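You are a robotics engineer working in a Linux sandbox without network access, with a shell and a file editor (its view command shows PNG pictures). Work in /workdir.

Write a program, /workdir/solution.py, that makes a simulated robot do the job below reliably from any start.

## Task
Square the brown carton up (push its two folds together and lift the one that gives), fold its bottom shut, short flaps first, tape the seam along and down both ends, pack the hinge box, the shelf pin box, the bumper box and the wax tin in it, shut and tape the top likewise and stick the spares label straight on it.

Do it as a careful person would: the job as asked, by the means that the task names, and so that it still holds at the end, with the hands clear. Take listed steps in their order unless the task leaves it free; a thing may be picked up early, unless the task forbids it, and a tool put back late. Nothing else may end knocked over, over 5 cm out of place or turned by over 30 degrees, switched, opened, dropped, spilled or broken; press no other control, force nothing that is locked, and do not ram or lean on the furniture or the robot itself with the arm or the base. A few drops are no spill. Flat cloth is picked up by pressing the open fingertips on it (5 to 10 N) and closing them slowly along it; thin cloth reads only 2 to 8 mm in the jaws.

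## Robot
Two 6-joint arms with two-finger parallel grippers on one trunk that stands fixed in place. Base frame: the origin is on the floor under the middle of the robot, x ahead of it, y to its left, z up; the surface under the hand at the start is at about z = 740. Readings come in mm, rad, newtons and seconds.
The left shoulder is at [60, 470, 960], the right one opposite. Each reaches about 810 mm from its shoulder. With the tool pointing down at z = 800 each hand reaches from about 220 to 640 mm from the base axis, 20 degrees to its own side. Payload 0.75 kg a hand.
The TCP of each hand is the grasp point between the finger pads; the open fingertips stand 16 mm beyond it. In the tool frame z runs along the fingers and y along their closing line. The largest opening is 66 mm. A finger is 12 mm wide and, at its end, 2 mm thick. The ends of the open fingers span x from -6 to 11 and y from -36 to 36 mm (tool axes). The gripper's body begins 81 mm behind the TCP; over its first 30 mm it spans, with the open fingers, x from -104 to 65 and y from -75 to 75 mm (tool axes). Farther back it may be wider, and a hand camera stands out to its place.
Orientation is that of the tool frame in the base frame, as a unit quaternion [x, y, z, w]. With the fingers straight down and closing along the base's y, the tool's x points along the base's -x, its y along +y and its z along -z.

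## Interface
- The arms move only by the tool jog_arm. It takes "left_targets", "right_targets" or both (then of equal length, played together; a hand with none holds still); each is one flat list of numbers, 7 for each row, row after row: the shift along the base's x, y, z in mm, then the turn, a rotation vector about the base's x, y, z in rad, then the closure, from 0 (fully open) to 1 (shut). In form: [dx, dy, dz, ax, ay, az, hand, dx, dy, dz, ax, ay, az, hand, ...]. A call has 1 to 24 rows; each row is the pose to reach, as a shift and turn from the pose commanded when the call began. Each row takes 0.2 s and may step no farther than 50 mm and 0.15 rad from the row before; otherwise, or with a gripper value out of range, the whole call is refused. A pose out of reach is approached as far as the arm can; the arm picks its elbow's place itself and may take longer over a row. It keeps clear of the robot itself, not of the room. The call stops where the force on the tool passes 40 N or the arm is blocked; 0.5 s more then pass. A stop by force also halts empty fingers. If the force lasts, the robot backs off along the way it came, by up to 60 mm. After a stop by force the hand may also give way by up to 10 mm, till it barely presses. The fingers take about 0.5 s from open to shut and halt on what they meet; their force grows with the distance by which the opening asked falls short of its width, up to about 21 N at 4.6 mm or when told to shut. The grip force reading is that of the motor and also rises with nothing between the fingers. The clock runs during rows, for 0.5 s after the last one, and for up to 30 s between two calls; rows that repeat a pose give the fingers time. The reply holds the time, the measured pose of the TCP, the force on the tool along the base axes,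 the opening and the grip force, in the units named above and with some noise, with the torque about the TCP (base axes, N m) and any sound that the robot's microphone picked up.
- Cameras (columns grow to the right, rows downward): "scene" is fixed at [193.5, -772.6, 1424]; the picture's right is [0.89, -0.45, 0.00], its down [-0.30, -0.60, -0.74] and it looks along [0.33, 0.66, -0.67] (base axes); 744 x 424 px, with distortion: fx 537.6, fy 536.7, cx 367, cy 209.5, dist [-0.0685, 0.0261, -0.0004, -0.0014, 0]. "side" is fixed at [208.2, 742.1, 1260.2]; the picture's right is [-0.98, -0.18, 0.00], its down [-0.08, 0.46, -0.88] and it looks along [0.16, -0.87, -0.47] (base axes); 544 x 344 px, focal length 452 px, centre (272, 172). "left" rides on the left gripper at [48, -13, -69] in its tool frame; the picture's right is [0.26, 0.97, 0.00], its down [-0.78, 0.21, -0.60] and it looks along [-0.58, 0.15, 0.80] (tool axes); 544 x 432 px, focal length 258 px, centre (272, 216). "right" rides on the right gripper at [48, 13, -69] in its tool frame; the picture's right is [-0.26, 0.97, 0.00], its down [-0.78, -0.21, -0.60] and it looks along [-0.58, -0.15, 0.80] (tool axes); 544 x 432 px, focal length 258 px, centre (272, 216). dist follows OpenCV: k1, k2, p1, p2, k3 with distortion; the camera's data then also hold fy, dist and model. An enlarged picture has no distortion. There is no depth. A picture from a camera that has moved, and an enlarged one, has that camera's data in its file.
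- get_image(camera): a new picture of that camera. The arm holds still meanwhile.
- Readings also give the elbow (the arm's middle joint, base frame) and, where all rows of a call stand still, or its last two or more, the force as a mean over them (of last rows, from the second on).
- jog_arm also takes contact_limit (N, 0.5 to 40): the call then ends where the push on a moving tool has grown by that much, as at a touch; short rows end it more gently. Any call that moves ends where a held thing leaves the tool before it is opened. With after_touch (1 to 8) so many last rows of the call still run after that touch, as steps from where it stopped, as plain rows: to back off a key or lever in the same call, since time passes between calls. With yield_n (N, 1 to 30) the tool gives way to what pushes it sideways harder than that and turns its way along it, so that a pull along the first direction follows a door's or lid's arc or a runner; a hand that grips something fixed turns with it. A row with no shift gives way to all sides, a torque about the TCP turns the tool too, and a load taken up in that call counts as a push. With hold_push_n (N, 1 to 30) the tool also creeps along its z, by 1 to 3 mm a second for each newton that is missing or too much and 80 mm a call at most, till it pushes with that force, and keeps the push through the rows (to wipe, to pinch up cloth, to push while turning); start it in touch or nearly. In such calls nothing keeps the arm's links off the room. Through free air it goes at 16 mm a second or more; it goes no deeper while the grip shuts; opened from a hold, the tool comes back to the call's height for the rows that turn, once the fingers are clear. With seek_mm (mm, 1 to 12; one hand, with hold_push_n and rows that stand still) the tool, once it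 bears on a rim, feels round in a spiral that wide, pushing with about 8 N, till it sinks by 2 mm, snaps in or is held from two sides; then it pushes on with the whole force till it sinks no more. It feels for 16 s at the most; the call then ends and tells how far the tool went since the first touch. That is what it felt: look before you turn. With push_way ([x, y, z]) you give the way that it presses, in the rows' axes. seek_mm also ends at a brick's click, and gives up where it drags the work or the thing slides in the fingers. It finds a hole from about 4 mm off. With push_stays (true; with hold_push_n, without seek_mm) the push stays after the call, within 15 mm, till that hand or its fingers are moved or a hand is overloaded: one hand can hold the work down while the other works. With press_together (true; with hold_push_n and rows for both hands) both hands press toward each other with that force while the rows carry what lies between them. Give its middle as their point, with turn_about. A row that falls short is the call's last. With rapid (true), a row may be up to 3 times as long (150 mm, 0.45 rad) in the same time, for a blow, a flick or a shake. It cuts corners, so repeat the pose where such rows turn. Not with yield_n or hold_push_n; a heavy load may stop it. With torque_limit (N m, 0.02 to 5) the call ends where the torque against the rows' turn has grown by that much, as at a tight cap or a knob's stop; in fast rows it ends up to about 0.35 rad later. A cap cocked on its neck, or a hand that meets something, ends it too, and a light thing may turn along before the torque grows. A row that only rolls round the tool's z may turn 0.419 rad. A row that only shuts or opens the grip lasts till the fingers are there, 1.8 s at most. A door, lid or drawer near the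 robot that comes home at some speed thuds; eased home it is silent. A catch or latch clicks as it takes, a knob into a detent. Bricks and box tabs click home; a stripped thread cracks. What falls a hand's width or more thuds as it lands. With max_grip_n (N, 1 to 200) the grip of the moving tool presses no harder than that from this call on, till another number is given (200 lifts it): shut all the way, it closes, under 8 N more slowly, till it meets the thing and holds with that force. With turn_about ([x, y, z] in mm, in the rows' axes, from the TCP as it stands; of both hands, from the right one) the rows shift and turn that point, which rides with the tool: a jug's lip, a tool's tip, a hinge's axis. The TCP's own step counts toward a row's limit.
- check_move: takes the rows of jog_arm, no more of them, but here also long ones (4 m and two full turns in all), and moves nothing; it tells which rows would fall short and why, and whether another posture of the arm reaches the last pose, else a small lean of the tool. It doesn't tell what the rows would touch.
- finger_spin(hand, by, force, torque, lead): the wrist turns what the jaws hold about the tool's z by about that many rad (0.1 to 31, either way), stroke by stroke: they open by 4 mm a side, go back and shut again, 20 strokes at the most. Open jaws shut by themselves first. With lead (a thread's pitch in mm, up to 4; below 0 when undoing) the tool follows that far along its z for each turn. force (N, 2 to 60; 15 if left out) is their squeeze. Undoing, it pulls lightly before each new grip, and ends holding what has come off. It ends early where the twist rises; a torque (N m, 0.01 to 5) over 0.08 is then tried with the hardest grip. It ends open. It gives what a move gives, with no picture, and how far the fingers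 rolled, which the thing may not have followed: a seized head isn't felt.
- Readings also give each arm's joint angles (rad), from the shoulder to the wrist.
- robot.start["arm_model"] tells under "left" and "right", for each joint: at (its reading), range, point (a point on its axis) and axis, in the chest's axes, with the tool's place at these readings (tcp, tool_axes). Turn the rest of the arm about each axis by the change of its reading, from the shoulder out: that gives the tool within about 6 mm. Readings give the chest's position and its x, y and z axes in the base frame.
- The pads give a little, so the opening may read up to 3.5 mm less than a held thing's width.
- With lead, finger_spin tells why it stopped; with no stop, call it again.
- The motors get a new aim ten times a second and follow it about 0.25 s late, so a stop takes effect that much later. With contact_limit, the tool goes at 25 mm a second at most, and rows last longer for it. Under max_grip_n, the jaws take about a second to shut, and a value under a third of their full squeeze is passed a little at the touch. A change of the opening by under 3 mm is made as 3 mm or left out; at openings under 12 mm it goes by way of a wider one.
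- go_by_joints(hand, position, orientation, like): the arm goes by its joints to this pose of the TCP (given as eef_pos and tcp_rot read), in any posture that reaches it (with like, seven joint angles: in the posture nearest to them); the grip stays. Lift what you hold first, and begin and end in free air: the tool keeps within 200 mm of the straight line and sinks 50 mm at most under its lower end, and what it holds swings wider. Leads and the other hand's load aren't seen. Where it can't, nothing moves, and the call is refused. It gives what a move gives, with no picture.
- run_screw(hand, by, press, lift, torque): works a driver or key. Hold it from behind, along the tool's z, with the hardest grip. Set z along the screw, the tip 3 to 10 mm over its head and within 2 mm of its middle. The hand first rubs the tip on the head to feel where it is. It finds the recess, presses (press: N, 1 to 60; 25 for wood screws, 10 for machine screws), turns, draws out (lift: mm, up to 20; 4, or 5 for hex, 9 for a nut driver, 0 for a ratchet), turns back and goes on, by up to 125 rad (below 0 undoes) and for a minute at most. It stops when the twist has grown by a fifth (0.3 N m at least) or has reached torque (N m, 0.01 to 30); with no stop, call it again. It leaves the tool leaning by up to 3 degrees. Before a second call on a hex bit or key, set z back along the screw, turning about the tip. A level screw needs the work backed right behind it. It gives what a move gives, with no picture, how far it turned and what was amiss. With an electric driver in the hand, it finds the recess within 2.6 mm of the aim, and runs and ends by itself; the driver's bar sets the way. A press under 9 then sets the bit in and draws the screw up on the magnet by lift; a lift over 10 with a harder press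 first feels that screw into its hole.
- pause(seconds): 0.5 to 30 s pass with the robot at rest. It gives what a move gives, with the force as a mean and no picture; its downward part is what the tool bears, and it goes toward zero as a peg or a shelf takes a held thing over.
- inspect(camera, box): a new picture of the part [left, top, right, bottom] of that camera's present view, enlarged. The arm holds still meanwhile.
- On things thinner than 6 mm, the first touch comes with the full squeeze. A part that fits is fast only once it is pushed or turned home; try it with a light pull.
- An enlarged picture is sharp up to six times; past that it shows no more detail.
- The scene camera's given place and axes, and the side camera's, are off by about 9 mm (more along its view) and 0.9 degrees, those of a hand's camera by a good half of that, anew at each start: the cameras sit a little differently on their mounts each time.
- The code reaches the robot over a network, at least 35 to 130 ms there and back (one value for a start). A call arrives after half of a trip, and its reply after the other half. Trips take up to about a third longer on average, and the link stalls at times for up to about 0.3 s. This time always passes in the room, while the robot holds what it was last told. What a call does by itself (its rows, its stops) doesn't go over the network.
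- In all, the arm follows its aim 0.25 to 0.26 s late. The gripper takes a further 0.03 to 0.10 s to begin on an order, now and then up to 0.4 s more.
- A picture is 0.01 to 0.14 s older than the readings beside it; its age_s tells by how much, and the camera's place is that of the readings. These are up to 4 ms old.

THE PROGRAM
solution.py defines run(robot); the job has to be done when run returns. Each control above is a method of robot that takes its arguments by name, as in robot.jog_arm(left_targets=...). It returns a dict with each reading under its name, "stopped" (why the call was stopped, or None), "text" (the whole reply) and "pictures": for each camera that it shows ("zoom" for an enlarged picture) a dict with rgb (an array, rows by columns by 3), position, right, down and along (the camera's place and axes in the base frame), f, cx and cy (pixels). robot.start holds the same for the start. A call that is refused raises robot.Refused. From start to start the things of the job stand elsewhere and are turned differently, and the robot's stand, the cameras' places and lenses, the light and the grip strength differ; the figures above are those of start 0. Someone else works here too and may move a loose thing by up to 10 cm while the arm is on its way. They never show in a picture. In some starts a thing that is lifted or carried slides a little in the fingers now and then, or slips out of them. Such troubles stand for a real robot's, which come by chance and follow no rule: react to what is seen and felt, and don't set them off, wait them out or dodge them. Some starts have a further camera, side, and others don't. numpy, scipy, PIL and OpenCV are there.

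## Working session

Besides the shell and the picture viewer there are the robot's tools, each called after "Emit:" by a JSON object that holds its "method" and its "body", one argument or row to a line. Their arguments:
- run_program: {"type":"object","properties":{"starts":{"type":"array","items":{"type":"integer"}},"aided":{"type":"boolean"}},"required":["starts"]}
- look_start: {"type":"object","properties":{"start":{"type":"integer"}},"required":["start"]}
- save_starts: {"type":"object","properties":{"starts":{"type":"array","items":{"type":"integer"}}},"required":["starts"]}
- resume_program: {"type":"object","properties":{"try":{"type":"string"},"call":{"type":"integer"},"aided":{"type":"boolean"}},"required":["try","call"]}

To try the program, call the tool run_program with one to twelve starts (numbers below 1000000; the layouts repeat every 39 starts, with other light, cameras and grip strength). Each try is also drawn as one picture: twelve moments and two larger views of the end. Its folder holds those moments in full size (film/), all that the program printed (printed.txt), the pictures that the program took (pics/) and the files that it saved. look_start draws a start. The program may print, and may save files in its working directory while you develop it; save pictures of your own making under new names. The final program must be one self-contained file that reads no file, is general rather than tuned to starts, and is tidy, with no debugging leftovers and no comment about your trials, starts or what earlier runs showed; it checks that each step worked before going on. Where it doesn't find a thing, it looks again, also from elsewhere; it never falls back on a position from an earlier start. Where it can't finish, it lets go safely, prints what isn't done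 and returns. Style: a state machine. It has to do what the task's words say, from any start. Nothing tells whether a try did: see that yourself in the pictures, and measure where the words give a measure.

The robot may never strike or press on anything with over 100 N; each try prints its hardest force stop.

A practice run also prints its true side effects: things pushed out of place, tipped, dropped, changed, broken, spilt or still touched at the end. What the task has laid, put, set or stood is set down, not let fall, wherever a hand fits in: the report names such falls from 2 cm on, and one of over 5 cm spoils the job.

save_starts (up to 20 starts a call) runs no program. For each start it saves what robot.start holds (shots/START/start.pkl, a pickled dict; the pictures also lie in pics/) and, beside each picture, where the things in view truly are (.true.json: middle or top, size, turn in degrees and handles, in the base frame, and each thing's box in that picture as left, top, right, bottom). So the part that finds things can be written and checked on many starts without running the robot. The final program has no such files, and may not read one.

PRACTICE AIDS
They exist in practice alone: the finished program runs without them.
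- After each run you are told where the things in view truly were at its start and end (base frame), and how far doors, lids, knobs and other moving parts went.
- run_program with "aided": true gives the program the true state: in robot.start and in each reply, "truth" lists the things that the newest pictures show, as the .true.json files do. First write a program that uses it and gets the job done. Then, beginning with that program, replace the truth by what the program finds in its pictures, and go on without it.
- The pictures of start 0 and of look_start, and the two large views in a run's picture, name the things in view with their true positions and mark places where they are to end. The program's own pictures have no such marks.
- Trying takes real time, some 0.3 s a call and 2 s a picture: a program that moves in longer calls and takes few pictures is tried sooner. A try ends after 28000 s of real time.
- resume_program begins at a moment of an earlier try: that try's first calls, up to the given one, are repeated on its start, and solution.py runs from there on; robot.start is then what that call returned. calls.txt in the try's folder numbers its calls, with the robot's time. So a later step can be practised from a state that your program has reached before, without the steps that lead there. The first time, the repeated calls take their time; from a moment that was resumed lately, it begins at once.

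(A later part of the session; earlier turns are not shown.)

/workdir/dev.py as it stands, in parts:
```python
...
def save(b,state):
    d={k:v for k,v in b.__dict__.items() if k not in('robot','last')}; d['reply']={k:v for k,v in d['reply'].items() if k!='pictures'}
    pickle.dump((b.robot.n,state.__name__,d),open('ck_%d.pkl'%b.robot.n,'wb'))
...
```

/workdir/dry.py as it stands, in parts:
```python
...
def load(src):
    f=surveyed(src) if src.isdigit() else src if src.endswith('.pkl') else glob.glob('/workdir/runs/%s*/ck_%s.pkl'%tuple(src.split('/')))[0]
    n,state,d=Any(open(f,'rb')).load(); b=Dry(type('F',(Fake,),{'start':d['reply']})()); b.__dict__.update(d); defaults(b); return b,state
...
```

View /workdir/v/a.png

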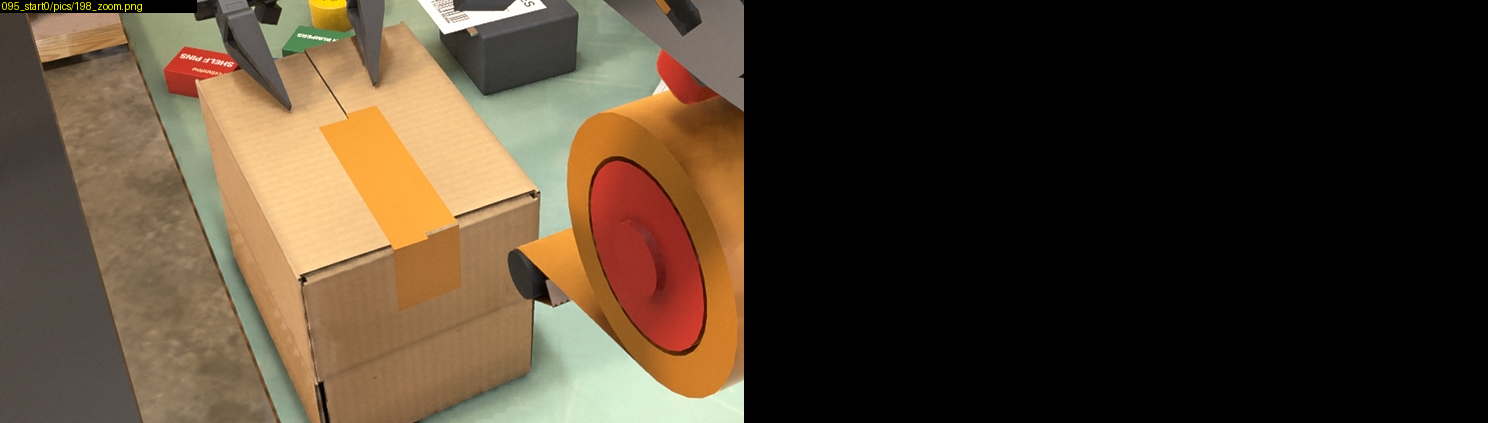

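```bash
cd /workdir; cat src/e_prepare.py src/f_erect.py
```

```text
# ------------------------------------------------------------ getting ready

class Preparing(Worker):
    """The states that find the things and make room for the carton."""

    SURVEY = {  # postures that show the table from many sides
        LEFT: ((0.75, 0.19, 1.22, 0.4, 1.49, 0.61), (-0.1, 0.23, 2.28, 1.41, 1.31, -0.13),
               (0.34, 0.32, 1.9, 1.64, 0.67, 1.56), (1.36, -0.31, 2.4, -0.98, 0.89, 0.16),
               (1.35, 0.79, 0.96, -0.97, 0.92, 2.54), (1, 0.91, 0.7, -0.27, 0.77, 1.64),
               (1.32, 0.79, 0.99, -0.76, 1.37, 0.74), (0.8, 0.68, 0.88, -0.1, 1.52, -0.93),
               (1.6, 0.86, 0.84, -1.1, 1.68, -2.26), (0.53, 0.13, 1.25, 0.3, 1.77, 0.52)),
        RIGHT: ((0.34, -0.04, 1.48, 0.4, 1.7, 0.28), (-0.42, 0.42, 1.91, 1.5, 1.22, 1.64),
                (0.16, -0.16, 2.52, 1.86, 0.82, 0.3), (0.66, -0.15, 2.5, 1.8, 0.48, -0.72),
                (0.64, 0.06, 2.13, 0.64, 0.36, -1.66), (1.14, 0.82, 0.76, -0.55, 1.58, 0.76),
                (1.31, 0.86, 0.92, -1.05, 1.89, -0.25), (1.28, 0.84, 0.9, -1.21, 1.63, -2.04),
                (1.03, 0.83, 0.79, -0.67, 1.3, -2.56), (-0.06, -0.06, 1.47, 0.05, 1.88, -0.06))}

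    def __init__(self, robot):
        super().__init__(robot)
        self.flat, self.carton, self.feeder, self.gun = Flat(), Carton(), Feeder(), Gun()
        self.goods = [Good("hinge box", "blue", 100, 52, 40), Good("wax tin", "yellow", 54, 54, 34, True),
                      Good("shelf pin box", "red", 70, 45, 30), Good("bumper box", "green", 75, 48, 25)]
        self.things = [self.flat, self.carton, self.feeder, self.gun, *self.goods]
        self.views, self.points, self.table = [], None, None
        self.failures = Counter()
        self.tape = np.zeros(len(Carton.PIECES), bool)
        self.bench = self.station = None  # where the carton is squared up, and where it stands to be shut

    def calibrate(self):
        """Look at the table from many postures, and work the errors of the arms out."""
        self.park(*HANDS)
        change = len(self.views) * vec(0.003, -0.002, 0, 0, 0, 0.003)
        for h in HANDS:
            for q in self.SURVEY[h]:
                self.sweep({h: [vec(*q) + change]})
                self.views.append(self.view(h))
            self.sweep({h: [self.PARK]})
        self.points = calibrate(self.views)
        for h, arm in self.arms.items():
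            arm.table_tone = table_tone([view for view in self.views if view.arm is arm])
        return self.survey

    def survey(self):
        self.table = Table(self.views)
        overviews = [self.views[i] for i in (0, 9, -10, -1)]
        things = [self.flat, self.feeder, self.gun, *self.goods]
        for thing in things:
            if not (thing.search(overviews, self.table) or thing.search(self.views, self.table)):
                self.find(thing)
        level(self.arms.values(), self.points, [self.flat, self.feeder, *self.goods])
        for view in self.views:
            view.settle()
        self.table = Table(self.views)
        for thing in things:
            thing.refit(overviews)
        self.views = []
        return self.lay_out

    def find(self, thing):
        """Look for a thing all over the table, from one place after another."""
        views = []
        for i in (0, 9, 5, 6):
            for h in HANDS:
                self.park(LEFT if h == RIGHT else RIGHT)
                self.travel({h: vec(*self.SURVEY[h][i])}, 0)
                views.append(self.view(h))
            if thing.search(views, self.table):
                return
        raise Failure(f"the {thing.name} is not to be found")

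    def confirm(self, thing, view):
        """Bring a thing's place up to date from a close view; False if it is no longer about where it was."""
        before = thing.place
        if not (thing.refit([view]) or thing.search([view], self.table, near=130)):
            self.find(thing)
            return False
        return np.linalg.norm((thing.place - before)[:2]) < 20

    # Moving the goods

    def holds(self, good):
        """Poses of the hand in a good's frame, the upright ones first."""
        for pitch, roll in ((0, 0), (17, 0), (-17, 0), (30, 0), (-27, 0), (43, 0), (17, 12), (17, -12), (35, 12), (35, -12)):
            for yaw in range(0, 360, 30 if good.is_round else 180):
                R = rz(yaw) @ rx(roll) @ lean(-EX, pitch)
                lowest = (finger_points(good.size[1]) @ R.T)[:, 2].min()
                yield max(good.size[2] - 12, 5 - lowest) * EZ, R

    def approach(self, good, hold):
        grasp = held(good.pose(), hold)
        return [shifted(grasp, 130 * unit(EZ - grasp[1][:, 2])), shifted(grasp, (good.size[2] + 8) * EZ), grasp]

    def take(self, hand, good, hold):
        """Grip a good that the hand hovers over."""
        arm, (_, above, grasp) = self.arms[hand], self.approach(good, hold)
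        arm.grip = closure(good.size[1] + 18)
        self.place({hand: above}, 1.5)
        self.place({hand: grasp}, 2.5, 1, step=15)
        self.grip({hand: 1}, max_grip_n=16)
        if not self.has(hand, good) or apart(self.pose(hand), grasp)[0] > 8:
            self.grip({hand: 0})
            self.move({hand: [above]})
            raise Failure(f"the {good.name} is not in the grip")
        arm.load, arm.carried, good.place = 1.2 * EZ, (good.bulk[0].points(25) - hold[0]) @ hold[1], None

    def has(self, hand, good):
        return -5 < self.opening(hand) - good.size[1] < 5

    def let_go(self, hand, good, place, hold):
        """Open the hand on a good that stands, and draw it back."""
        arm = self.arms[hand]
        arm.load, arm.carried, good.place = ZERO, arm.carried[:0], vec(*place)
        self.move({hand: [arm.aim]})
        self.grip({hand: closure(good.size[1] + 12)}, max_grip_n=200)
        self.move({hand: self.approach(good, hold)[1::-1]}, step=25)

    def carriage(self, good, hold, place, height):
        """The way from where a good is to a place on the table."""
        start, end = held(good.pose(), hold), held(good.pose(place), hold)
        return [start, shifted(start, height * EZ), shifted(end, height * EZ), end]

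    def plan_transfer(self, hand, good, places):
        """A hold, a place and a carrying height that bring a good to the first of these places that works."""
        arm, boxes = self.arms[hand], self.obstacles(good, self.flat)
        grip, best = closure(good.size[1] + 18), (0, None)
        for hold in self.holds(good):
            mark, Q = self.rate(hand, self.approach(good, hold), boxes, grip)
            if mark <= best[0]:
                continue
            for place in places:
                way = self.carriage(good, hold, place, 0)
                path = np.linspace(good.bulk[0].moved(*good.pose()).points(25), good.boxes(place)[0].points(25), 12)
                height = next(z for z in (12, 28, 52, 88) if z == 88 or distances(path + z * EZ, self.obstacles(good)).min() > 8)
                way = self.carriage(good, hold, place, height)
                both = min(mark, self.rate(hand, way, boxes, closure(good.size[1] + 12), Q[-1])[0])
                if both > best[0]:
                    best = both, (hold, place, height, Q[0])
                if both > min(0.8, mark - 0.1):
                    break
            if best[0] > 0.7:
                break
        return best[1]

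    def transfer(self, hand, good, places):
        """Move a good to one of these places; False if this hand cannot."""
        for _ in range(3):
            plan = self.plan_transfer(hand, good, places)
            if not plan:
                return False
            hold, place, height, q = plan
            self.make_way(hand)
            self.travel({hand: q}, 0)
            if self.confirm(good, self.view(hand)):
                break
        else:
            raise Failure(f"the {good.name} does not stay in its place")
        before, way = good.place, self.carriage(good, hold, place, height)
        self.take(hand, good, hold)
        self.move({hand: way[1:3]}, step=25)
        if not self.has(hand, good):
            self.lose(hand, good, before)
        self.place({hand: way[3]}, 2.5, 1, step=12)
        self.let_go(hand, good, place, hold)
        if not good.refit([self.view(hand)]):
            self.find(good)
        return True

    def lose(self, hand, good, last_place):
        arm = self.arms[hand]
        arm.load, arm.carried, good.place = ZERO, arm.carried[:0], last_place
        self.grip({hand: 0}, max_grip_n=200)
        self.move({hand: [shifted(arm.aim, 70 * EZ)]})
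        self.find(good)
        raise Failure(f"the {good.name} slipped out of the grip")

    def make_way(self, hand):
        """Get the other hand out of the way."""
        self.park(LEFT if hand == RIGHT else RIGHT)

    def free_places(self, good, xs, ys, yaws, room=()):
        """Places on the table where a good fits with room for the fingers, the nearest first."""
        boxes, found = [*self.obstacles(good), *room], []
        reach = good.bulk[0].points(25)
        for place in corners(xs, ys, yaws):
            p, R = good.pose(place)
            if (self.table.inside(p + 0.8 * reach @ R.T).min() > 0 and distances(p + reach @ R.T, boxes).min() > 10
                    and distances(p + corners((-15, 15), (-good.size[1] / 2, good.size[1] / 2), (20,)) @ R.T, boxes).min() > 24):
                found.append(place)
        return sorted(found, key=lambda place: np.linalg.norm((place - good.place)[:2])
                      + 0.3 * abs(wrap(place[2] - good.place[2], 360)))

    def work_room(self):
        """The part of the table that the carton and the hands need."""
        fold = Box.spanning((-150, 150), (-206, 275), (0, 100))
        return [Box.spanning((0, self.station[0] + 175), (-500, 85), (TABLE, TABLE + 100)),
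                *(fold.moved(*self.flat.pose(place)) for place in (self.flat.place, self.bench))]

    def clear(self):
        """Set the goods aside that are in the way."""
        room = self.work_room()
        crowding = [good for good in self.goods if distances(good.boxes()[0].points(15), room).min() < 0]
        if not crowding:
            return self.drag
        for good in sorted(crowding, key=lambda good: -good.place[1]):
            yaws = [good.place[2]] if good.is_round else range(0, 360, 30)
            places = self.free_places(good, np.arange(220, 500, 15), np.arange(110, 440, 15), yaws, room)
            if self.transfer(LEFT, good, places[:40]):
                return self.clear
        for good in crowding:
            if self.transfer(RIGHT, good, self.free_places(good, np.arange(280, 400, 15), (0, 20, 40), range(0, 360, 30))):
                return self.clear
        raise Failure("no room is to be made for the carton")


# ------------------------------------------- squaring the carton, turning it

class Squaring(namedtuple("Squaring", "origin axes x shift flip slant")):
    """The hands' poses while the flat carton opens to an angle: the left one blocks a fold, the right one lifts the other.

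    They meet the folds at x, and take the carton to the right by shift."""

    TILT = 18

    def point(self, angle, y, z):
        return self.origin + self.axes @ vec(self.x, y - self.shift * np.clip((angle - 50) / 35, 0, 1), z)

    def lifter(self, angle, out=0, up=0, depth=None):
        """One fingertip reaches below the top of the fold by depth; by default so far that the other comes to bear."""
        cos, sin = np.cos(np.radians(angle)), np.sin(np.radians(angle))
        depth = depth or np.interp(angle, (70, 84), (16, 20.4))
        y = -35 - 171 * cos - 3.7 * sin + depth * min(np.tan(np.radians(self.TILT)), cos / sin)
        return tip_at(self.point(angle, y - out, 7 + 170 * sin - depth + up),
                      self.axes @ rx(self.TILT) @ rz(90 - 90 * self.flip) @ DOWN, 3.5, -33 * self.flip)

    def blocker(self, angle, out=0, up=0):
        azimuth, tilt = self.slant
        return tip_at(self.point(angle, 204 + out, 13 * np.sin(np.radians(tilt)) + up),
                      lean(self.axes @ rz(azimuth) @ EY, tilt) @ rz(180))


class Erecting(Preparing):
    """The states that square the carton up, stand it on an end, spin it and roll it over."""

    def lay_out(self):
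        """Choose where the carton is to be squared up and where it is to stand."""
        self.station = self.choose_station(-150)
        moves = sorted(corners(np.arange(-90, 91, 15), np.arange(-30, 106, 15), (0,)), key=np.linalg.norm)
        fixed = [TRUNK, *self.feeder.boxes(), *self.gun.boxes()]
        best = -np.inf, None
        for move in moves:
            place = self.flat.place + move
            if move.any() and distances(self.flat.boxes(place)[0].points(25), fixed).min() < 12:
                continue
            mark = self.plan_squaring(place, fixed)[0] - np.linalg.norm(move) / 300
            if mark > best[0]:
                best = mark, place
            if best[0] > 0.8 - np.linalg.norm(move) / 300:
                break
        self.bench = best[1]
        return self.clear

    def choose_station(self, y):
        """A place near this y at which the carton has room to spin."""
        wish = vec(np.clip(self.table.front + 110, 350, 385), y)
        places = corners(wish[0] + np.arange(-15, 16, 5), y + np.arange(-60, 61, 5), (TABLE + 20,))
        room = distances(places[:, None] + drum(0, 0, 152, (0,)), [*self.feeder.boxes(), *self.gun.boxes()]).min(1)
        return places[np.argmax(10 * np.minimum(room, 22) - np.linalg.norm(places[:, :2] - wish, axis=1)), :2]

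    def see_carton(self, hands=HANDS):
        """Look at the carton from both sides and bring what is known of it up to date."""
        for tilts, turns in (((45, 35, 55), (10, 30, -10, 50)), ((30, 20), (50, 70, 30))):
            centre = self.carton.pose()[0]
            sights = {h: [(SIDE[h] * (90 + turn_), tilt) for turn_ in turns for tilt in tilts] for h in hands}
            views = self.look(centre + 20 * EZ, 400, sights)
            if self.carton.refit(views, self.table, list(self.carton.place + corners((0, -50, 50), (0, -50, 50), (0,)))):
                return views
        raise Failure("the carton is not as it should be")

    def see_flat(self):
        centre = self.flat.pose()[0]
        views = self.look(centre, 400, {h: [(SIDE[h] * (90 + a), tilt) for tilt in (35, 45) for a in (10, 30, 50)] for h in HANDS})
        if not (self.flat.refit(views) or self.flat.search(views, self.table)):
            self.find(self.flat)

    def drag(self):
        """Slide the flat carton under the fingertips to where it can be squared up."""
        self.see_flat()
        move = (self.bench - self.flat.place) * (1, 1, 0)
        if np.linalg.norm(move) < 10:
            return self.crack
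        centre, axes = self.flat.pose()

        def way(option):
            touch = tip_at(centre + axes @ vec(0, 5, 13), axes @ rz(option[0]) @ lean(-EX, option[1]), 3.5)
            return {RIGHT: [shifted(touch, 40 * EZ), touch, shifted(touch, move), shifted(touch, move + 40 * EZ)]}

        option, postures = self.choose(itertools.product((90, 45, 0, 135), (0, 8)), way, self.obstacles(self.flat), 0)
        above, touch, there, off = way(option)[RIGHT]
        self.travel(postures, 0)
        self.place({RIGHT: shifted(touch, 8 * EZ)})
        self.move({RIGHT: [touch]}, 8, {RIGHT: [ZERO, -8 * EZ]})
        self.move({RIGHT: [there]}, 10, {RIGHT: -8 * EZ + 4 * unit(move)})
        self.move({RIGHT: [off]}, 15)
        self.flat.place = self.bench
        return self.drag

    def plan_squaring(self, place, boxes, angle=2):
        """The mark of the best way to square the carton up at a place, that way, and the postures to begin in."""
        origin, axes = self.flat.pose(place)
        tube = Carton()
        for shift in (0, 30, 60, 90, 120):
            tube.place, tube.shear = vec(*(origin + axes @ vec(0, 146 - shift, 0))[:2], place[2]), 135
            if min(distances(box.points(30), boxes).min() for box in tube.boxes()) > 12:
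                break
        best = -np.inf, None, None
        for x in (-10, -25, 8):
            lifts = []
            for flip in (1, -1):
                plan = Squaring(origin, axes, x, shift, flip, None)
                way = [plan.lifter(angle, 12, 50), plan.lifter(angle, 12, 4), *map(plan.lifter, np.linspace(angle + 8, 135, 6))]
                lifts.append((*self.rate(RIGHT, way, boxes, 0), plan))
            lift_mark, lift, plan = max(lifts, key=lambda result: result[0])
            if lift_mark <= best[0]:
                continue
            for slant in ((0, 25), (20, 25), (0, 30), (20, 30), (35, 30), (20, 35), (35, 35)):
                plan = plan._replace(slant=slant)
                mark, block = self.rate(LEFT, [plan.blocker(0, 8, 50), plan.blocker(0, 8), plan.blocker(90)], boxes, 1)
                if min(lift_mark, mark) > max(best[0], -0.3):
                    best = min(lift_mark, mark), plan, {LEFT: block[0], RIGHT: lift[0]}
                if best[0] > 0.8:
                    return best
        return best

    def reach_folds(self, angle):
        """Set the left fingertips on the table beside one fold, with the right hand over the other."""
        _, plan, postures = self.plan_squaring(self.flat.place if angle == 2 else self.bench,
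                                               self.obstacles(self.flat, self.carton), angle)
        if not plan:
            raise Failure("the hands cannot get at the carton's folds")
        self.arms[LEFT].grip, self.arms[RIGHT].grip = 1, 0
        self.travel(postures)
        self.place({LEFT: plan.blocker(0, 8, 6), RIGHT: plan.lifter(angle, 12, 9 if angle == 2 else 0)})
        self.move({LEFT: [plan.blocker(0, 8)]}, 4, {LEFT: [ZERO, -8 * EZ]})
        return plan

    def push_folds(self, plan, stages, up=0, depth=None):
        """Go through stages: angle, gap, push along the carton, and how hard the left and the right hand press down."""
        along = plan.axes[:, 1]
        return self.move({LEFT: [plan.blocker(a, gap) for a, gap, *_ in stages[1:]],
                          RIGHT: [plan.lifter(a, gap, up, depth) for a, gap, *_ in stages[1:]]}, 7,
                         {LEFT: [-f * along - z * EZ for *_, f, z, _ in stages], RIGHT: [f * along - z * EZ for *_, f, _, z in stages]})

    def crack(self):
        """Push the folds together and lift the one that gives. Lying flat, it gives only to a push at mid thickness."""
        plan = self.reach_folds(2)
        self.move({RIGHT: [plan.lifter(2, 12, 0, 12)]}, 4, {RIGHT: [ZERO, -5 * EZ]})
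        up = self.pose(RIGHT)[0][2] - self.arms[RIGHT].aim[0][2] + (0, -1.5, 1.5, -3, 0.7)[self.failures["crack"] % 5]
        self.place({RIGHT: plan.lifter(2, 8, up, 3.5)}, 1, 3)
        give = max(abs(np.diff([arm.lead(arm.q, k * plan.axes[:, 1])[0] for k in (0, 1)])[0]) for arm in self.arms.values())
        push = min(16, 0.105 / give)
        stages = [(2, 8, 0, 8, 0), *((2, 0, f, 10, 0) for f in np.linspace(2, push, 5))]
        stopped = self.push_folds(plan, stages, up, 3.5)
        span = apart(*map(self.pose, HANDS))[0]
        stages = [stages[-1], *((a, 0, push, 10, 0) for a in (6, 10, 16)), (22, 0, 0.8 * push, 8, 0), (30, 0, 0.6 * push, 6, 0)]
        opened = not (stopped or self.push_folds(plan, stages, up, 3.5)) and 8 < span - apart(*map(self.pose, HANDS))[0] < 24
        stages = [stages[-1], *((a, 0, 7, 5, 0) for a in (40, 50, 60, 50, 40))] if opened else [(30, 0, 0, 3, 0)]
        self.push_folds(plan, [*stages, (30, 0, 3, 3, 0), *((a, 4, 0, 2, 0) for a in (22, 12, 5)[:1 if opened else 3])], up, 3.5)
        self.move({h: [shifted(self.pose(h), SIDE[h] * 20 * plan.axes[:, 1] + z * EZ) for z in (3, 60)] for h in HANDS})
        if not opened:
            raise Failure("the carton does not open")
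        self.carton.place, self.carton.shear, self.flat.place = self.flat.place, 16, None
        return self.assess

    def square(self):
        """Push on, and bend the walls so far past square that they spring back to square."""
        carton = self.carton
        self.bench = carton.place - rz(carton.place[2]) @ vec(0, 84 - 85 * np.cos(np.radians(carton.shear)), 0)
        plan = self.reach_folds(carton.shear)
        angles = np.linspace(carton.shear, 82, 8)
        self.push_folds(plan, [(angles[0], 8, 0, 8, 0), *((a, 0, 7, 5, 0) for a in angles), (87, 0, 6, 3, 7), (92, 0, 6, 3, 15)])
        self.move({LEFT: [plan.blocker(90, 25, 25), plan.blocker(90, 90, 90), plan.blocker(90, 170, 200)]})
        self.move({RIGHT: [plan.lifter(a) for a in range(99, 135, 7)]}, 10, {RIGHT: 5 * plan.axes[:, 1] - 14 * EZ})
        self.wait(10)
        self.move({RIGHT: [plan.lifter(a, 0, 4) for a in range(127, 70, -7)]}, 12, free=False)
        self.move({RIGHT: [plan.lifter(72, 15, 20), plan.lifter(72, 20, 70)]})
        carton.place, carton.shear = vec(*plan.point(90, 75, 0)[:2], carton.place[2]), 86
        return self.assess

    def stand(self):
        """Pinch the upper flap of the lying carton and swing it up, so that the carton stands on its other end."""
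        carton, arm = self.carton, self.arms[RIGHT]
        start, yaw, shear = carton.pose()[0], carton.place[2], np.radians(carton.shear)
        rise = 52.5 if carton.floored else 136

        def way(option):
            skew, y, flip = option

            def at(angle, lift=0, depth=115):
                k, t = angle / 90, np.radians(angle)
                centre = vec(*(start[:2] + k * (self.station - start[:2])), TABLE + 89 * np.cos(t) + rise * np.sin(t) + lift)
                hold = vec(86.5 * np.sin(shear), y - 86.5 * np.cos(shear), 115), frame(rx(skew) @ -EZ, flip * EX)
                p, R = held((centre, rz(yaw * (1 - k)) @ ry(angle - 90)), hold)
                return p - (depth - 115) * R[:, 2], R

            return {RIGHT: [at(0, depth=170), at(0), *(at(a, 22) for a in range(10, 81, 10)), at(90, 14), at(90), at(90, depth=175)]}

        options = itertools.product((25, 40, 10, 55), (0, -25), (1, -1))
        option, postures = self.choose(options, way, self.obstacles(carton), 0.3)
        before, grasp, *swing, down, off = way(option)[RIGHT]
        self.park(LEFT)
        self.travel(postures, 0.3)
        self.place({RIGHT: before})
        self.place({RIGHT: grasp}, step=20)
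        self.grip({RIGHT: 1})
        arm.load = 1.2 * EZ
        self.move({RIGHT: [*swing, down]}, 15)
        arm.load = ZERO
        self.grip({RIGHT: 0.5})
        self.move({RIGHT: [off]})
        carton.lying, carton.place = False, vec(*self.station, 0)
        return self.assess
```

```bash
cd /workdir && for r in 074 076 078 079; do echo "#### $r"; sed -n '/^def run/,$p' runs/${r}_start0/solution.py; done; cat runs/076_start0/printed.txt | cut -c1-170 | head -40; cat dry.py
```

```text
#### 074
def run(robot):
    b=Dev(robot,(0,0))
    c=V(353,-111,928.5); S=V(370,-130,928.5)
    RR={L:lean(rz(-4)@EY,50),Rt:lean(rz(8)@-EY,50)}
    def push(h,c,a,half,d,out=0,up=0):
        M=rz(a); s=SIDE[h]; R=RR[h]
        return c+M@V(-s*(half+out+np.interp(a,[-45,0],[0,8])),s*d,-22+up)-R@V(-3,0,16),R
    for h in HANDS: b.arms[h].grip=1
    for half,d in ((89,90),(124,60)):
        if half<100:
            G={}
            for h in HANDS:
                m,Q=b.arms[h].plan([push(h,c,-a,124,60) for a in range(0,91,10)]); print(m,Q[0],Q[-1])
                G[h]=b.arms[h].track([push(h,c,0,half,d,20,90)],Q[0])[0]
            b.sweep(G)
        else:
            b.move({h:[(b.pose(h)[0]+V(0,0,60),RR[h]),push(h,c,0,half,d,20,60)] for h in HANDS})
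        b.place({h:push(h,c,0,half,d,18) for h in HANDS})
        b.move({h:[push(h,c+(S-c)*a/90,-a,half,d) for a in range(0,91,10)] for h in HANDS},step=12); b.pr('pushed'); print(b.walls()[0])
        c=S
        b.move({h:[push(h,c,-90,half,d,20)] for h in HANDS},step=10); b.pr('back')
    b.move({h:[(b.pose(h)[0]+V(0,SIDE[h]*30,90),b.pose(h)[1])] for h in HANDS})
    b.pic('scene'); c,Y=b.walls(); print(c,heading(Y[:,0]))
    # roll
    def grasp(h,c,phi,out):
        M=Y@ry(phi); back=V(0,SIDE[h],0); R=M@ry(-45)@lean(back,60)
        return c+M@(back*(124+out))-R@V(2,0,16),R
    G={}
    for h in HANDS:
        m,Q=b.arms[h].plan([grasp(h,c,a,0) for a in range(0,91,10)]); print(h,round(m,2),Q[0],Q[-1]); b.arms[h].grip=0
        p,R=grasp(h,c,0,30); G[h]=b.arms[h].track([(p+V(0,0,90),R)],Q[0])[0]
    b.sweep(G); b.place({h:grasp(h,c,0,15) for h in HANDS})
    F=lambda f,up=0:{h:[Y@V(0,-SIDE[h]*k,up) for k in f] for h in HANDS}
    b.move({h:[grasp(h,c,0,0)]*4 for h in HANDS},step=6,forces=F([0,0,3,6,9])); b.pr('in')
    E=V(440,-150,0)
    def centre(phi,lift):
        k=phi/90; t=np.radians(phi); p=c+(E-c)*k; p[2]=740+89*np.sin(t)+136*np.cos(t)+lift; return p
    for phis in ((0,10,20),(30,45),(60,75),(90,)):
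        b.move({h:[grasp(h,centre(a,12),a,0) for a in phis] for h in HANDS},step=15,forces=F([9]*(len(phis)+1),.6)); b.pr(phis[-1])
    b.move({h:[grasp(h,centre(90,-2),90,0)] for h in HANDS},step=6,forces=F([9,9])); b.pr('down')
    b.move({h:[grasp(h,centre(90,-2),90,o) for o in (0,0,0,0,3,8,25)] for h in HANDS},step=6,forces=F([9,6.5,4,2,0,0,0,0])); b.pr('out')
    b.move({h:[(b.pose(h)[0]+V(0,SIDE[h]*30,120),b.pose(h)[1])] for h in HANDS})
    b.pic('scene'); print(b.walls())
#### 076
def run(robot):
    b=Dev(robot,(0,0))
    c=V(353,-111,876); Y=rz(0); E=V(385,-130,0)
    F=lambda f,up=0:{h:[Y@V(0,-SIDE[h]*k,up) for k in f] for h in HANDS}
    def height(phi):
        t=np.radians(phi); return 740+89*np.sin(t)+(136 if phi<90 else -52.5)*np.cos(t)
    for p0,mid,off in ((0,45,V(-30,0,0)),(90,170,V(-20,0,-27))):
        def grasp(h,c,phi,out):
            M=Y@ry(phi); back=V(0,SIDE[h],0); R=M@ry(-mid)@lean(back,76)
            return c+M@(off+back*(124+out))-R@V(-6,0,16),R
        def centre(phi,lift):
            p=c+(E-c)*(phi-p0)/90; p[2]=height(phi)+lift; return p
        G={}
        for h in HANDS:
            m,Q=b.arms[h].plan([grasp(h,centre(a,0),a,0) for a in range(p0,p0+91,10)]); print(h,round(m,2),Q[0],Q[-1])
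            p,R=grasp(h,c,p0,30); G[h]=b.arms[h].track([(p+V(0,0,60),R)],Q[0])[0]
        if p0==0: b.sweep(G)
        b.place({h:grasp(h,c,p0,14) for h in HANDS})
        b.move({h:[grasp(h,c,p0,0)]*4 for h in HANDS},step=6,forces=F([0,0,3,6,9])); b.pr('in')
        A=range(p0,p0+91,10)
        b.move({h:[grasp(h,centre(a,14),a,0) for a in A] for h in HANDS},step=15,forces=F([9]*(len(A)+1),.6)); b.pr(A[-1])
        a=p0+90
        b.move({h:[grasp(h,centre(a,-2),a,0)] for h in HANDS},step=6,forces=F([9,9])); b.pr('down')
        b.move({h:[grasp(h,centre(a,-2),a,o) for o in (0,0,0,0,3,8,22)] for h in HANDS},step=6,forces=F([9,6.5,4,2,0,0,0,0])); b.pr('out')
        c=centre(a,0); print(c,b.walls()[0])
    b.pic('scene'); b.pic('side')
    b.move({h:[(b.pose(h)[0]+V(0,SIDE[h]*30,120),b.pose(h)[1])] for h in HANDS})
    print(b.walls())
#### 078
def run(robot):
    b=Dev(robot,(0,0)); A=b.arms[L]
    E=V(548,142,815)
    def at(p,beta,az=180,flip=1):
        back=rz(az)@EX; R=lean(back,beta)@rz(90*flip); return p-R@V(2,0,16),R
    def pr(t): b.pr(t,[L],[b.opening(L),b.truth.get('spares label')])
    A.grip=.55
    b.place({L:at(E+V(-25,0,6),72)}); b.place({L:at(E+V(13,0,-1),72)},within=1.5); pr('in')
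    b.grip({L:1}); pr('grip'); b.zoom('side',[30,150,220,290])
    b.move({L:[at(E+V(0,0,25),72)]},step=6); pr('up'); b.zoom('side',[30,150,220,290])
    b.move({L:[at(E+V(-20,0,70),72)]},step=10); pr('up'); 
    b.move({L:[at(E+V(-50,0,170),72)]},step=20); pr('up'); b.pic('side'); b.pic(L)
#### 079
def run(robot):
    b=Dev(robot,(1,0)); A=b.arms[L]
    c=V(353,-111,928.5); T=c+V(-43,0,0)
    def at(p,beta,az=90,flip=1):
        back=rz(az)@EX; R=lean(back,beta)@rz(90*flip); return p-R@V(2,0,16),R
    def pr(t):
        l=b.truth.get('spares label'); b.pr(t,HANDS,[b.opening(L),l['centre'],l['yaw'],l['tilt'],l['foot_top_z']])
    def arc(a): t=np.radians(a); return at(T+V(0,-57+101*np.cos(t),101*np.sin(t)+3),70)
    m,Q=A.plan([arc(36),arc(0)]); print(m,Q)
    RR=lean(-EY,30)
    tip=lambda x,y,z:(T+V(x,y,z)-RR@V(10,0,16),RR)
    b.arms[Rt].grip=.5
    b.sweep({Rt:b.arms[Rt].plan([tip(0,-130,80)])[1][0]})
    b.move({L:[(V(450,100,1060),b.pose(L)[1])]}); b.sweep({L:A.track([(arc(36)[0]+V(0,0,70),arc(36)[1])],Q[0])[0]}); b.place({L:(arc(36)[0]+V(0,0,15),arc(36)[1])}); pr('above')
    b.move({L:[arc(36),arc(25)]},step=6); pr(25)
    b.move({L:[arc(12),arc(0)]},step=6); pr(0); b.zoom('scene',[180,100,400,240])
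    b.place({Rt:tip(0,-40,15)})
    b.move({Rt:[tip(0,-40,0),tip(0,-35,0)]},step=5,forces={Rt:[ZERO,V(0,0,-3),V(0,0,-6)]}); pr('press')
    b.move({Rt:[tip(0,5,0)]},step=8,forces={Rt:V(0,0,-6)}); pr('wipe')
    b.grip({L:.8}); pr('open'); b.zoom('scene',[180,100,400,240])
    p,R=arc(0); b.move({L:[(p+V(0,30,3),R)]},step=6); pr('out'); b.zoom('scene',[180,100,400,240])
    b.move({L:[(p+V(0,120,80),R)]}); pr('away')
    b.move({Rt:[tip(0,52,0)]},step=8,forces={Rt:V(0,0,-6)}); pr('wipe')
    b.move({Rt:[tip(0,52,30),tip(0,-200,100)]}); pr('end'); b.zoom('scene',[180,100,400,240]); b.pic('side')
left 0.43 [ 0.8  0.6  2.2 -0.6 -1.1 -0.6] [ 0.6  0.8  1.7 -1.3 -1.2  1.4]
right 0.37 [ 0.1  0.4  2.5 -1.3 -1.3 -0.6] [-0.   0.7  2.1 -1.7 -1.5  1.2]
in l[324, 29, 874] F[-2, 12, 3] r[323, -251, 875] F[-3, -11, 5] C[267, -112, 876] y-91 t90 bBf=90 fBf=90 ftf=2 lBf=92 lw=92 rBf=97 
90 l[380, 12, 869] F[-5, 13, 1] r[380, -268, 873] F[-6, -9, 3] C[379, -130, 923] y-91 t179 bBf=90 fBf=90 lBf=92 lw=92 rBf=96 
down l[383, 12, 860] F[-6, 17, 9] r[382, -269, 861] F[-5, -12, 8] C[381, -131, 915] y-91 t180 bBf=90 fBf=90 lBf=92 lw=92 rBf=96 
out l[380, 31, 853] F[5, -3, -4] r[385, -293, 857] F[-4, 1, 3] C[382, -133, 915] y-92 t180 bBf=90 fBf=90 lBf=92 lw=92 rBf=96 
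[ 385. -130.  829.] [ 382.5 -130.   828.5]
left 0.36 [ 0.8  0.8  2.  -0.5 -1.2 -1.3] [ 0.6  0.9  1.7 -1.1 -1.1  0.7]
right 0.34 [-0.   0.7  2.4 -1.3 -1.5 -1.3] [-0.   0.7  2.  -1.6 -1.3  0.6]
in l[367, 15, 852] F[-3, 16, 21] r[356, -266, 847] F[1, -7, 1] C[381, -129, 916] y-92 t180 bBf=90 fBf=90 lBf=91 lw=92 rBf=96 
180 l[401, 16, 818] F[-6, 11, 5] r[402, -265, 832] F[-4, -6, 3] C[465, -128, 804] y-89 t92 bBf=90 fBf=90 lBf=91 lw=92 rBf=95 
down l[412, 16, 819] F[-3, 13, 17] r[404, -266, 816] F[-2, -5, 4] C[471, -128, 795] y-91 t90 bBf=90 fBf=90 lBf=91 lw=92 rBf=94 
out l[408, 39, 805] F[4, -5, 0] r[406, -293, 815] F[-1, 1, 0] C[473, -130, 792] y-92 t90 bBf=90 fBf=90 lBf=91 lw=92 rBf=94 
[ 385.  -130.   792.5] [ 386.  -123.5  792. ]
(array([ 386. , -123.5,  792. ]), array([[ 1.,  0.,  0.],
       [-0.,  1.,  0.],
       [ 0.,  0.,  1.]]))
# dry.py SOURCE [first] [stop]: run the states with ideal kinematics and no pictures. SOURCE: cal set number or run/ck
import sys,glob,pickle,time
__name__='solution'
import types; M=sys.modules['solution']=types.ModuleType('solution')
exec('\n'.join(open(f).read() for f in sorted(glob.glob('/workdir/src/*.py'))+['/workdir/dev.py']),M.__dict__); globals().update({k:v for k,v in M.__dict__.items() if not k.startswith('__')})
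class Fake:
    n=0; clock=0; truth={}; fresh=set()
class Dry(Job):
    quiet=False; width=None
    def follow(s,tracks,forces=None,free=True,rest=1,**o):
        for h,Q in tracks.items():
            a=s.arms[h]; m=min((np.array(Q)-a.LIMITS[0]).min(),(a.LIMITS[1]-np.array(Q)).min())
            if m<0.03 and not s.quiet: print('     margin',h,round(m,2),Q[-1])
            a.q=np.array(Q[-1]); a.goal=a.command=a.q
        s.robot.clock+=.2*len(Q)+.7; s.robot.n+=1
    def play(s,*a,**k): s.robot.clock+=1
    def wait(s,t): s.robot.clock+=t
    def view(s,h): s.robot.clock+=3; return None
    def opening(s,h): return 66*(1-s.arms[h].grip)
    def short_angle(s,h): return 170
    def check_gun(s):
        s.arms[RIGHT].grip=2/3; Gun.refit_hold=lambda *a:True; super().check_gun()
    def grip(s,c,**k): super().grip({h:2/3 if s.now=='fetch_gun' and v==1 else v for h,v in c.items()},**k)
    def has(s,h,g): return True
    def confirm(s,t,v): return True
    def heard(s,x): return 1
    def choose(s,options,way_of,boxes=(),grip=None):
        import inspect; who=inspect.stack()[1].function
        o,q=super().choose(options,way_of,boxes,grip); m=[round(float(s.rate(h,w,boxes,grip)[0]),2) for h,w in way_of(o).items()]
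        if min(m)<.5 or not s.quiet and who!='look': print('     %s %s %s'%(who,str(o)[:50].replace('\n',''),m))
        return o,q
    def plan_squaring(s,*a):
        r=super().plan_squaring(*a)
        if s.now!='lay_out' and r[1]: print('     square %.2f'%r[0],r[1][2:])
        return r
    def transfer(s,h,g,places):
        p=g.place; r=super().transfer(h,g,places)
        if not s.quiet or not r: print('     transfer',h,g.name,p.round(),'->',g.place.round() if r else 'NO',len(places))
        return r
def surveyed(s):
    f=f'/workdir/v/sv{s}.pkl'
    if not glob.glob(f):
        D,T,S=pickle.load(open(f'/workdir/runs/080_start{s}/cal.pkl','rb'))
        Fake.start=S; b=Dry(Fake())
        for h,q,c in D: b.arms[h].q=q; b.views.append(View(b.arms[h],c,66))
        b.points=calibrate(b.views)
        for h,arm in b.arms.items(): arm.table_tone=table_tone([v for v in b.views if v.arm is arm]); arm.q=arm.goal=arm.command=b.PARK
        b.survey(); b.robot.truth={t['name']:t for t in T}
        print(' | '.join(compare(b,t) for t in b.things if t is not b.carton),b.table.front)
        pickle.dump((0,'lay_out',{k:v for k,v in b.__dict__.items() if k!='robot'}),open(f,'wb'))
    return f
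def load(src):
    f=surveyed(src) if src.isdigit() else src if src.endswith('.pkl') else glob.glob('/workdir/runs/%s*/ck_%s.pkl'%tuple(src.split('/')))[0]
    n,state,d=Any(open(f,'rb')).load(); b=Dry(type('F',(Fake,),{'start':d['reply']})()); b.__dict__.update(d); defaults(b); return b,state
def dry(b,state,stop=None):
    Thing.refit=lambda s,*a,**k:True; Carton.refit=lambda s,*a,**k:True
    state=getattr(b,state)
    while state and state.__name__!=stop:
        b.now=state.__name__; t=time.time()
        if not b.quiet: print('  ',b.now,'t=%.0f'%b.robot.clock)
        state=state()
        if b.now=='lay_out': print('     flat',b.flat.place.round(),'move',(b.bench-b.flat.place).round(),'station',b.station.round())
        if time.time()-t>6: print('     cpu %s %.0f'%(b.now,time.time()-t))
if sys.argv[0].endswith('dry.py'):
    args=[a for a in sys.argv[1:] if a!='-q']; Dry.quiet='-q' in sys.argv
    for src in args[0].split(','):
        b,state=load(src); print('=====',src)
        try: dry(b,state,args[1] if len(args)>1 else None)
        except Failure as f: print('   FAIL in',b.now,f)
```

```bash
cd /workdir && python3 - <<'E'
import json,glob
names={}
for f in glob.glob('/workdir/shots/*/pics/000_*.true.json'):
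    for x in json.load(open(f))['things']: names.setdefault(x['name'],x)
for n,x in names.items(): print(n,{k:v for k,v in x.items() if k not in('name','box')})
E
cat runs/079_start0/printed.txt | cut -c1-230; ls runs/079_start0/pics; ls shots
```

```text
brown carton {'centre': [421.0, -256.0, 742.0], 'size': [240.0, 101.0, 4.0], 'yaw': -76.0, 'tilt': 0, 'foot_top_z': [740.0, 743.0]}
hinge box {'centre': [329.0, -60.0, 760.0], 'size': [100.0, 52.0, 40.0], 'yaw': -24.0, 'tilt': 0, 'foot_top_z': [740.0, 780.0]}
brown carton inside {'top': [378.0, -267.0, 828.0], 'size': [228.0, 158.0], 'yaw': -76.0}
shelf pin box {'centre': [424.0, 85.0, 755.0], 'size': [70.0, 45.0, 30.0], 'yaw': -63.0, 'tilt': 0, 'foot_top_z': [740.0, 770.0]}
bumper box {'centre': [295.0, 124.0, 752.0], 'size': [75.0, 48.0, 25.0], 'yaw': 116.0, 'tilt': 0, 'foot_top_z': [740.0, 765.0]}
wax tin {'centre': [443.0, -11.0, 757.0], 'size': [54.0, 54.0, 34.0], 'yaw': -98.0, 'tilt': 0, 'foot_top_z': [740.0, 774.0]}
spares label {'centre': [538.0, 77.0, 815.0], 'size': [76.0, 114.0, 0.0], 'yaw': -98.0, 'tilt': 0, 'foot_top_z': [814.0, 816.0]}
brown carton back wall {'centre': [463.0, -421.0, 752.0], 'moves': 'turns', 'axis': [-0.97, -0.25, 0.0], 'pivot': [493.0, -537.0, 750.0], 'now': 178.0, 'shut_open': [90.0, 0.0]}
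brown carton back bottom flap {'centre': [372.0, -444.0, 752.0], 'handles': [[348.0, -490.0, 752.0]], 'moves': 'turns', 'axis': [0.25, -0.97, 0.0], 'pivot': [414.0, -433.0, 752.0], 'now': 0.0, 'shut_open': [90.0, 0.0]}
brown carton right bottom flap {'centre': [385.0, -477.0, 745.0], 'handles': [[345.0, -459.0, 744.0]], 'moves': 'turns', 'axis': [-0.25, 0.97, -0.03], 'pivot': [427.0, -466.0, 745.0], 'now': -0.0, 'shut_open': [90.0, 0.0]}
brown carton back top flap {'centre': [554.0, -397.0, 752.0], 'handles': [[588.0, -389.0, 752.0]], 'moves': 'turns', 'axis': [-0.25, 0.97, 0.0], 'pivot': [512.0, -408.0, 752.0], 'now': 0.0, 'shut_open': [90.0, 0.0]}
brown carton right top flap {'centre': [559.0, -432.0, 745.0], 'handles': [[593.0, -424.0, 745.0]], 'moves': 'turns', 'axis': [0.25, -0.97, 0.03], 'pivot': [517.0, -443.0, 745.0], 'now': -0.0, 'shut_open': [90.0, 0.0]}
brown carton front bottom flap {'centre': [330.0, -279.0, 742.0], 'handles': [[287.0, -250.0, 742.0]], 'moves': 'turns', 'axis': [-0.25, 0.97, 0.0], 'pivot': [372.0, -269.0, 742.0], 'now': 0.0, 'shut_open': [90.0, 0.0]}
brown carton left wall {'centre': [413.0, -222.0, 749.0], 'moves': 'turns', 'axis': [-0.97, -0.25, 0.0], 'pivot': [434.0, -304.0, 750.0], 'now': 2.0, 'shut_open': [90.0, 0.0]}
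brown carton left bottom flap {'centre': [326.0, -244.0, 749.0], 'handles': [[299.0, -279.0, 750.0]], 'moves': 'turns', 'axis': [0.25, -0.97, 0.03], 'pivot': [367.0, -234.0, 749.0], 'now': 0.0, 'shut_open': [90.0, 0.0]}
brown carton front top flap {'centre': [512.0, -233.0, 742.0], 'handles': [[546.0, -224.0, 742.0]], 'moves': 'turns', 'axis': [0.25, -0.97, 0.0], 'pivot': [470.0, -243.0, 742.0], 'now': 0.0, 'shut_open': [90.0, 0.0]}
brown carton left top flap {'centre': [550.0, -63.0, 749.0], 'handles': [[585.0, -63.0, 749.0]], 'moves': 'turns', 'axis': [0.0, 1.0, -0.03], 'pivot': [507.0, -63.0, 749.0], 'now': 0.0, 'shut_open': [90.0, 0.0]}
brown carton right wall {'centre': [460.0, -303.0, 745.0], 'moves': 'turns', 'axis': [-1.0, 0.0, 0.0], 'pivot': [460.0, -218.0, 743.0], 'now': 2.0, 'shut_open': [90.0, 0.0]}
label feeder {'centre': [640.0, 62.0, 777.0], 'size': [120.0, 118.0, 75.0], 'yaw': -92.0, 'tilt': 0, 'foot_top_z': [740.0, 815.0]}
red tape gun {'centre': [451.0, -581.0, 769.0], 'size': [307.0, 125.0, 58.0], 'yaw': -5.0, 'tilt': 0, 'foot_top_z': [740.0, 798.0], 'handles': [[356.0, -591.0, 769.0]]}
0.4978900842140931 [[ 0.9  0.4  1.7 -1.3 -0.6 -0.5]
 [ 0.9  0.5  1.8 -1.1 -0.7 -0.8]]
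above l[309, -72, 1011] F[1, -1, 3] r[308, -241, 1029] F[3, 1, 0] C[266, -114, 876] y-90 t90 bBf=90 fBf=90 ftf=2 lBf=92 lw=92 rBf=97 [0.2, [310.0, -125.0, 980.0], 179.0, 32, [951.0, 1008.0]]
25 l[305, -62, 979] F[1, -1, 2] r[308, -241, 1030] F[4, 2, 0] C[266, -114, 876] y-90 t90 bBf=90 fBf=90 ftf=2 lBf=92 lw=92 rBf=97 [0.2, [306.0, -118.0, 953.0], 179.0, 27, [929.0, 977.0]]
0 l[310, -53, 944] F[0, 0, 6] r[307, -241, 1029] F[2, 1, 0] C[266, -114, 876] y-90 t90 bBf=90 fBf=90 lBf=92 lw=92 rBf=97 [0.2, [310.0, -113.0, 935.0], 180.0, 1, [929.0, 942.0]]
press l[312, -52, 944] F[1, 1, 5] r[312, -150, 949] F[-4, -8, 9] C[269, -113, 876] y-90 t90 bBf=90 fBf=90 lBf=92 lw=92 rBf=97 [0.2, [313.0, -112.0, 935.0], 180.0, 0, [928.0, 941.0]]
wipe l[317, -49, 943] F[-2, 2, 5] r[319, -113, 949] F[-2, -9, 8] C[273, -111, 876] y-89 t90 bBf=90 fBf=90 ftf=-2 lBf=92 lw=92 rBf=97 [0.2, [317.0, -110.0, 935.0], -180.0, 0, [928.0, 941.0]]
open l[315, -51, 947] F[0, 4, 9] r[318, -113, 948] F[-1, -7, 7] C[273, -111, 876] y-89 t90 bBf=90 fBf=90 ftf=-2 lBf=92 lw=92 rBf=97 [11.4, [317.0, -109.0, 934.0], -180.0, 0, [928.0, 939.0]]
out l[303, -28, 947] F[2, -7, 5] r[311, -104, 949] F[-2, -2, 4] C[265, -105, 877] y-88 t90 bBf=90 fBf=90 ftf=4 lBf=92 lw=92 rBf=97 [11.6, [309.0, -101.0, 930.0], -178.0, 1, [929.0, 930.0]]
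away l[313, 76, 1004] F[4, -5, -2] r[310, -105, 948] F[-2, -3, 4] C[265, -104, 876] y-88 t90 bBf=90 fBf=90 ftf=4 lBf=92 lw=92 rBf=97 [13.1, [309.0, -101.0, 929.0], -178.0, 0, [928.0, 930.0]]
wipe l[313, 76, 1004] F[4, -3, -3] r[311, -62, 948] F[-4, -8, 6] C[266, -60, 876] y-92 t90 bBf=90 fBf=90 lBf=92 lw=92 rBf=97 [13.1, [310.0, -60.0, 929.0], 177.0, 0, [928.0, 931.0]]
end l[312, 76, 1003] F[3, -4, -2] r[309, -310, 1046] F[4, 2, 1] C[266, -60, 876] y-92 t90 bBf=90 fBf=90 lBf=92 lw=92 rBf=97 [13.1, [310.0, -60.0, 929.0], 177.0, 0, [928.0, 931.0]]
214_zoom.json
214_zoom.png
221_zoom.json
221_zoom.png
223_zoom.json
223_zoom.png
227_zoom.json
227_zoom.png
228_side.json
228_side.png
0
1
10
11
12
13
14
15
16
17
18
19
2
20
21
22
23
24
25
26
27
28
29
3
30
31
32
33
34
35
36
37
38
39
4
5
6
7
8
9
```

```bash
cd /workdir && python3 - <<'E'
from PIL import Image
a=Image.open('start0/pics/000_scene.png'); b=Image.open('runs/089_start0/pics/153_right.png').crop((300,0,460,190)).resize((480,570),Image.LANCZOS).rotate(180)
M=Image.new('RGB',(744+480,570)); M.paste(a,(0,0)); M.paste(b,(744,0)); M.save('v/a.png')
E
```

```text
(no output)
```

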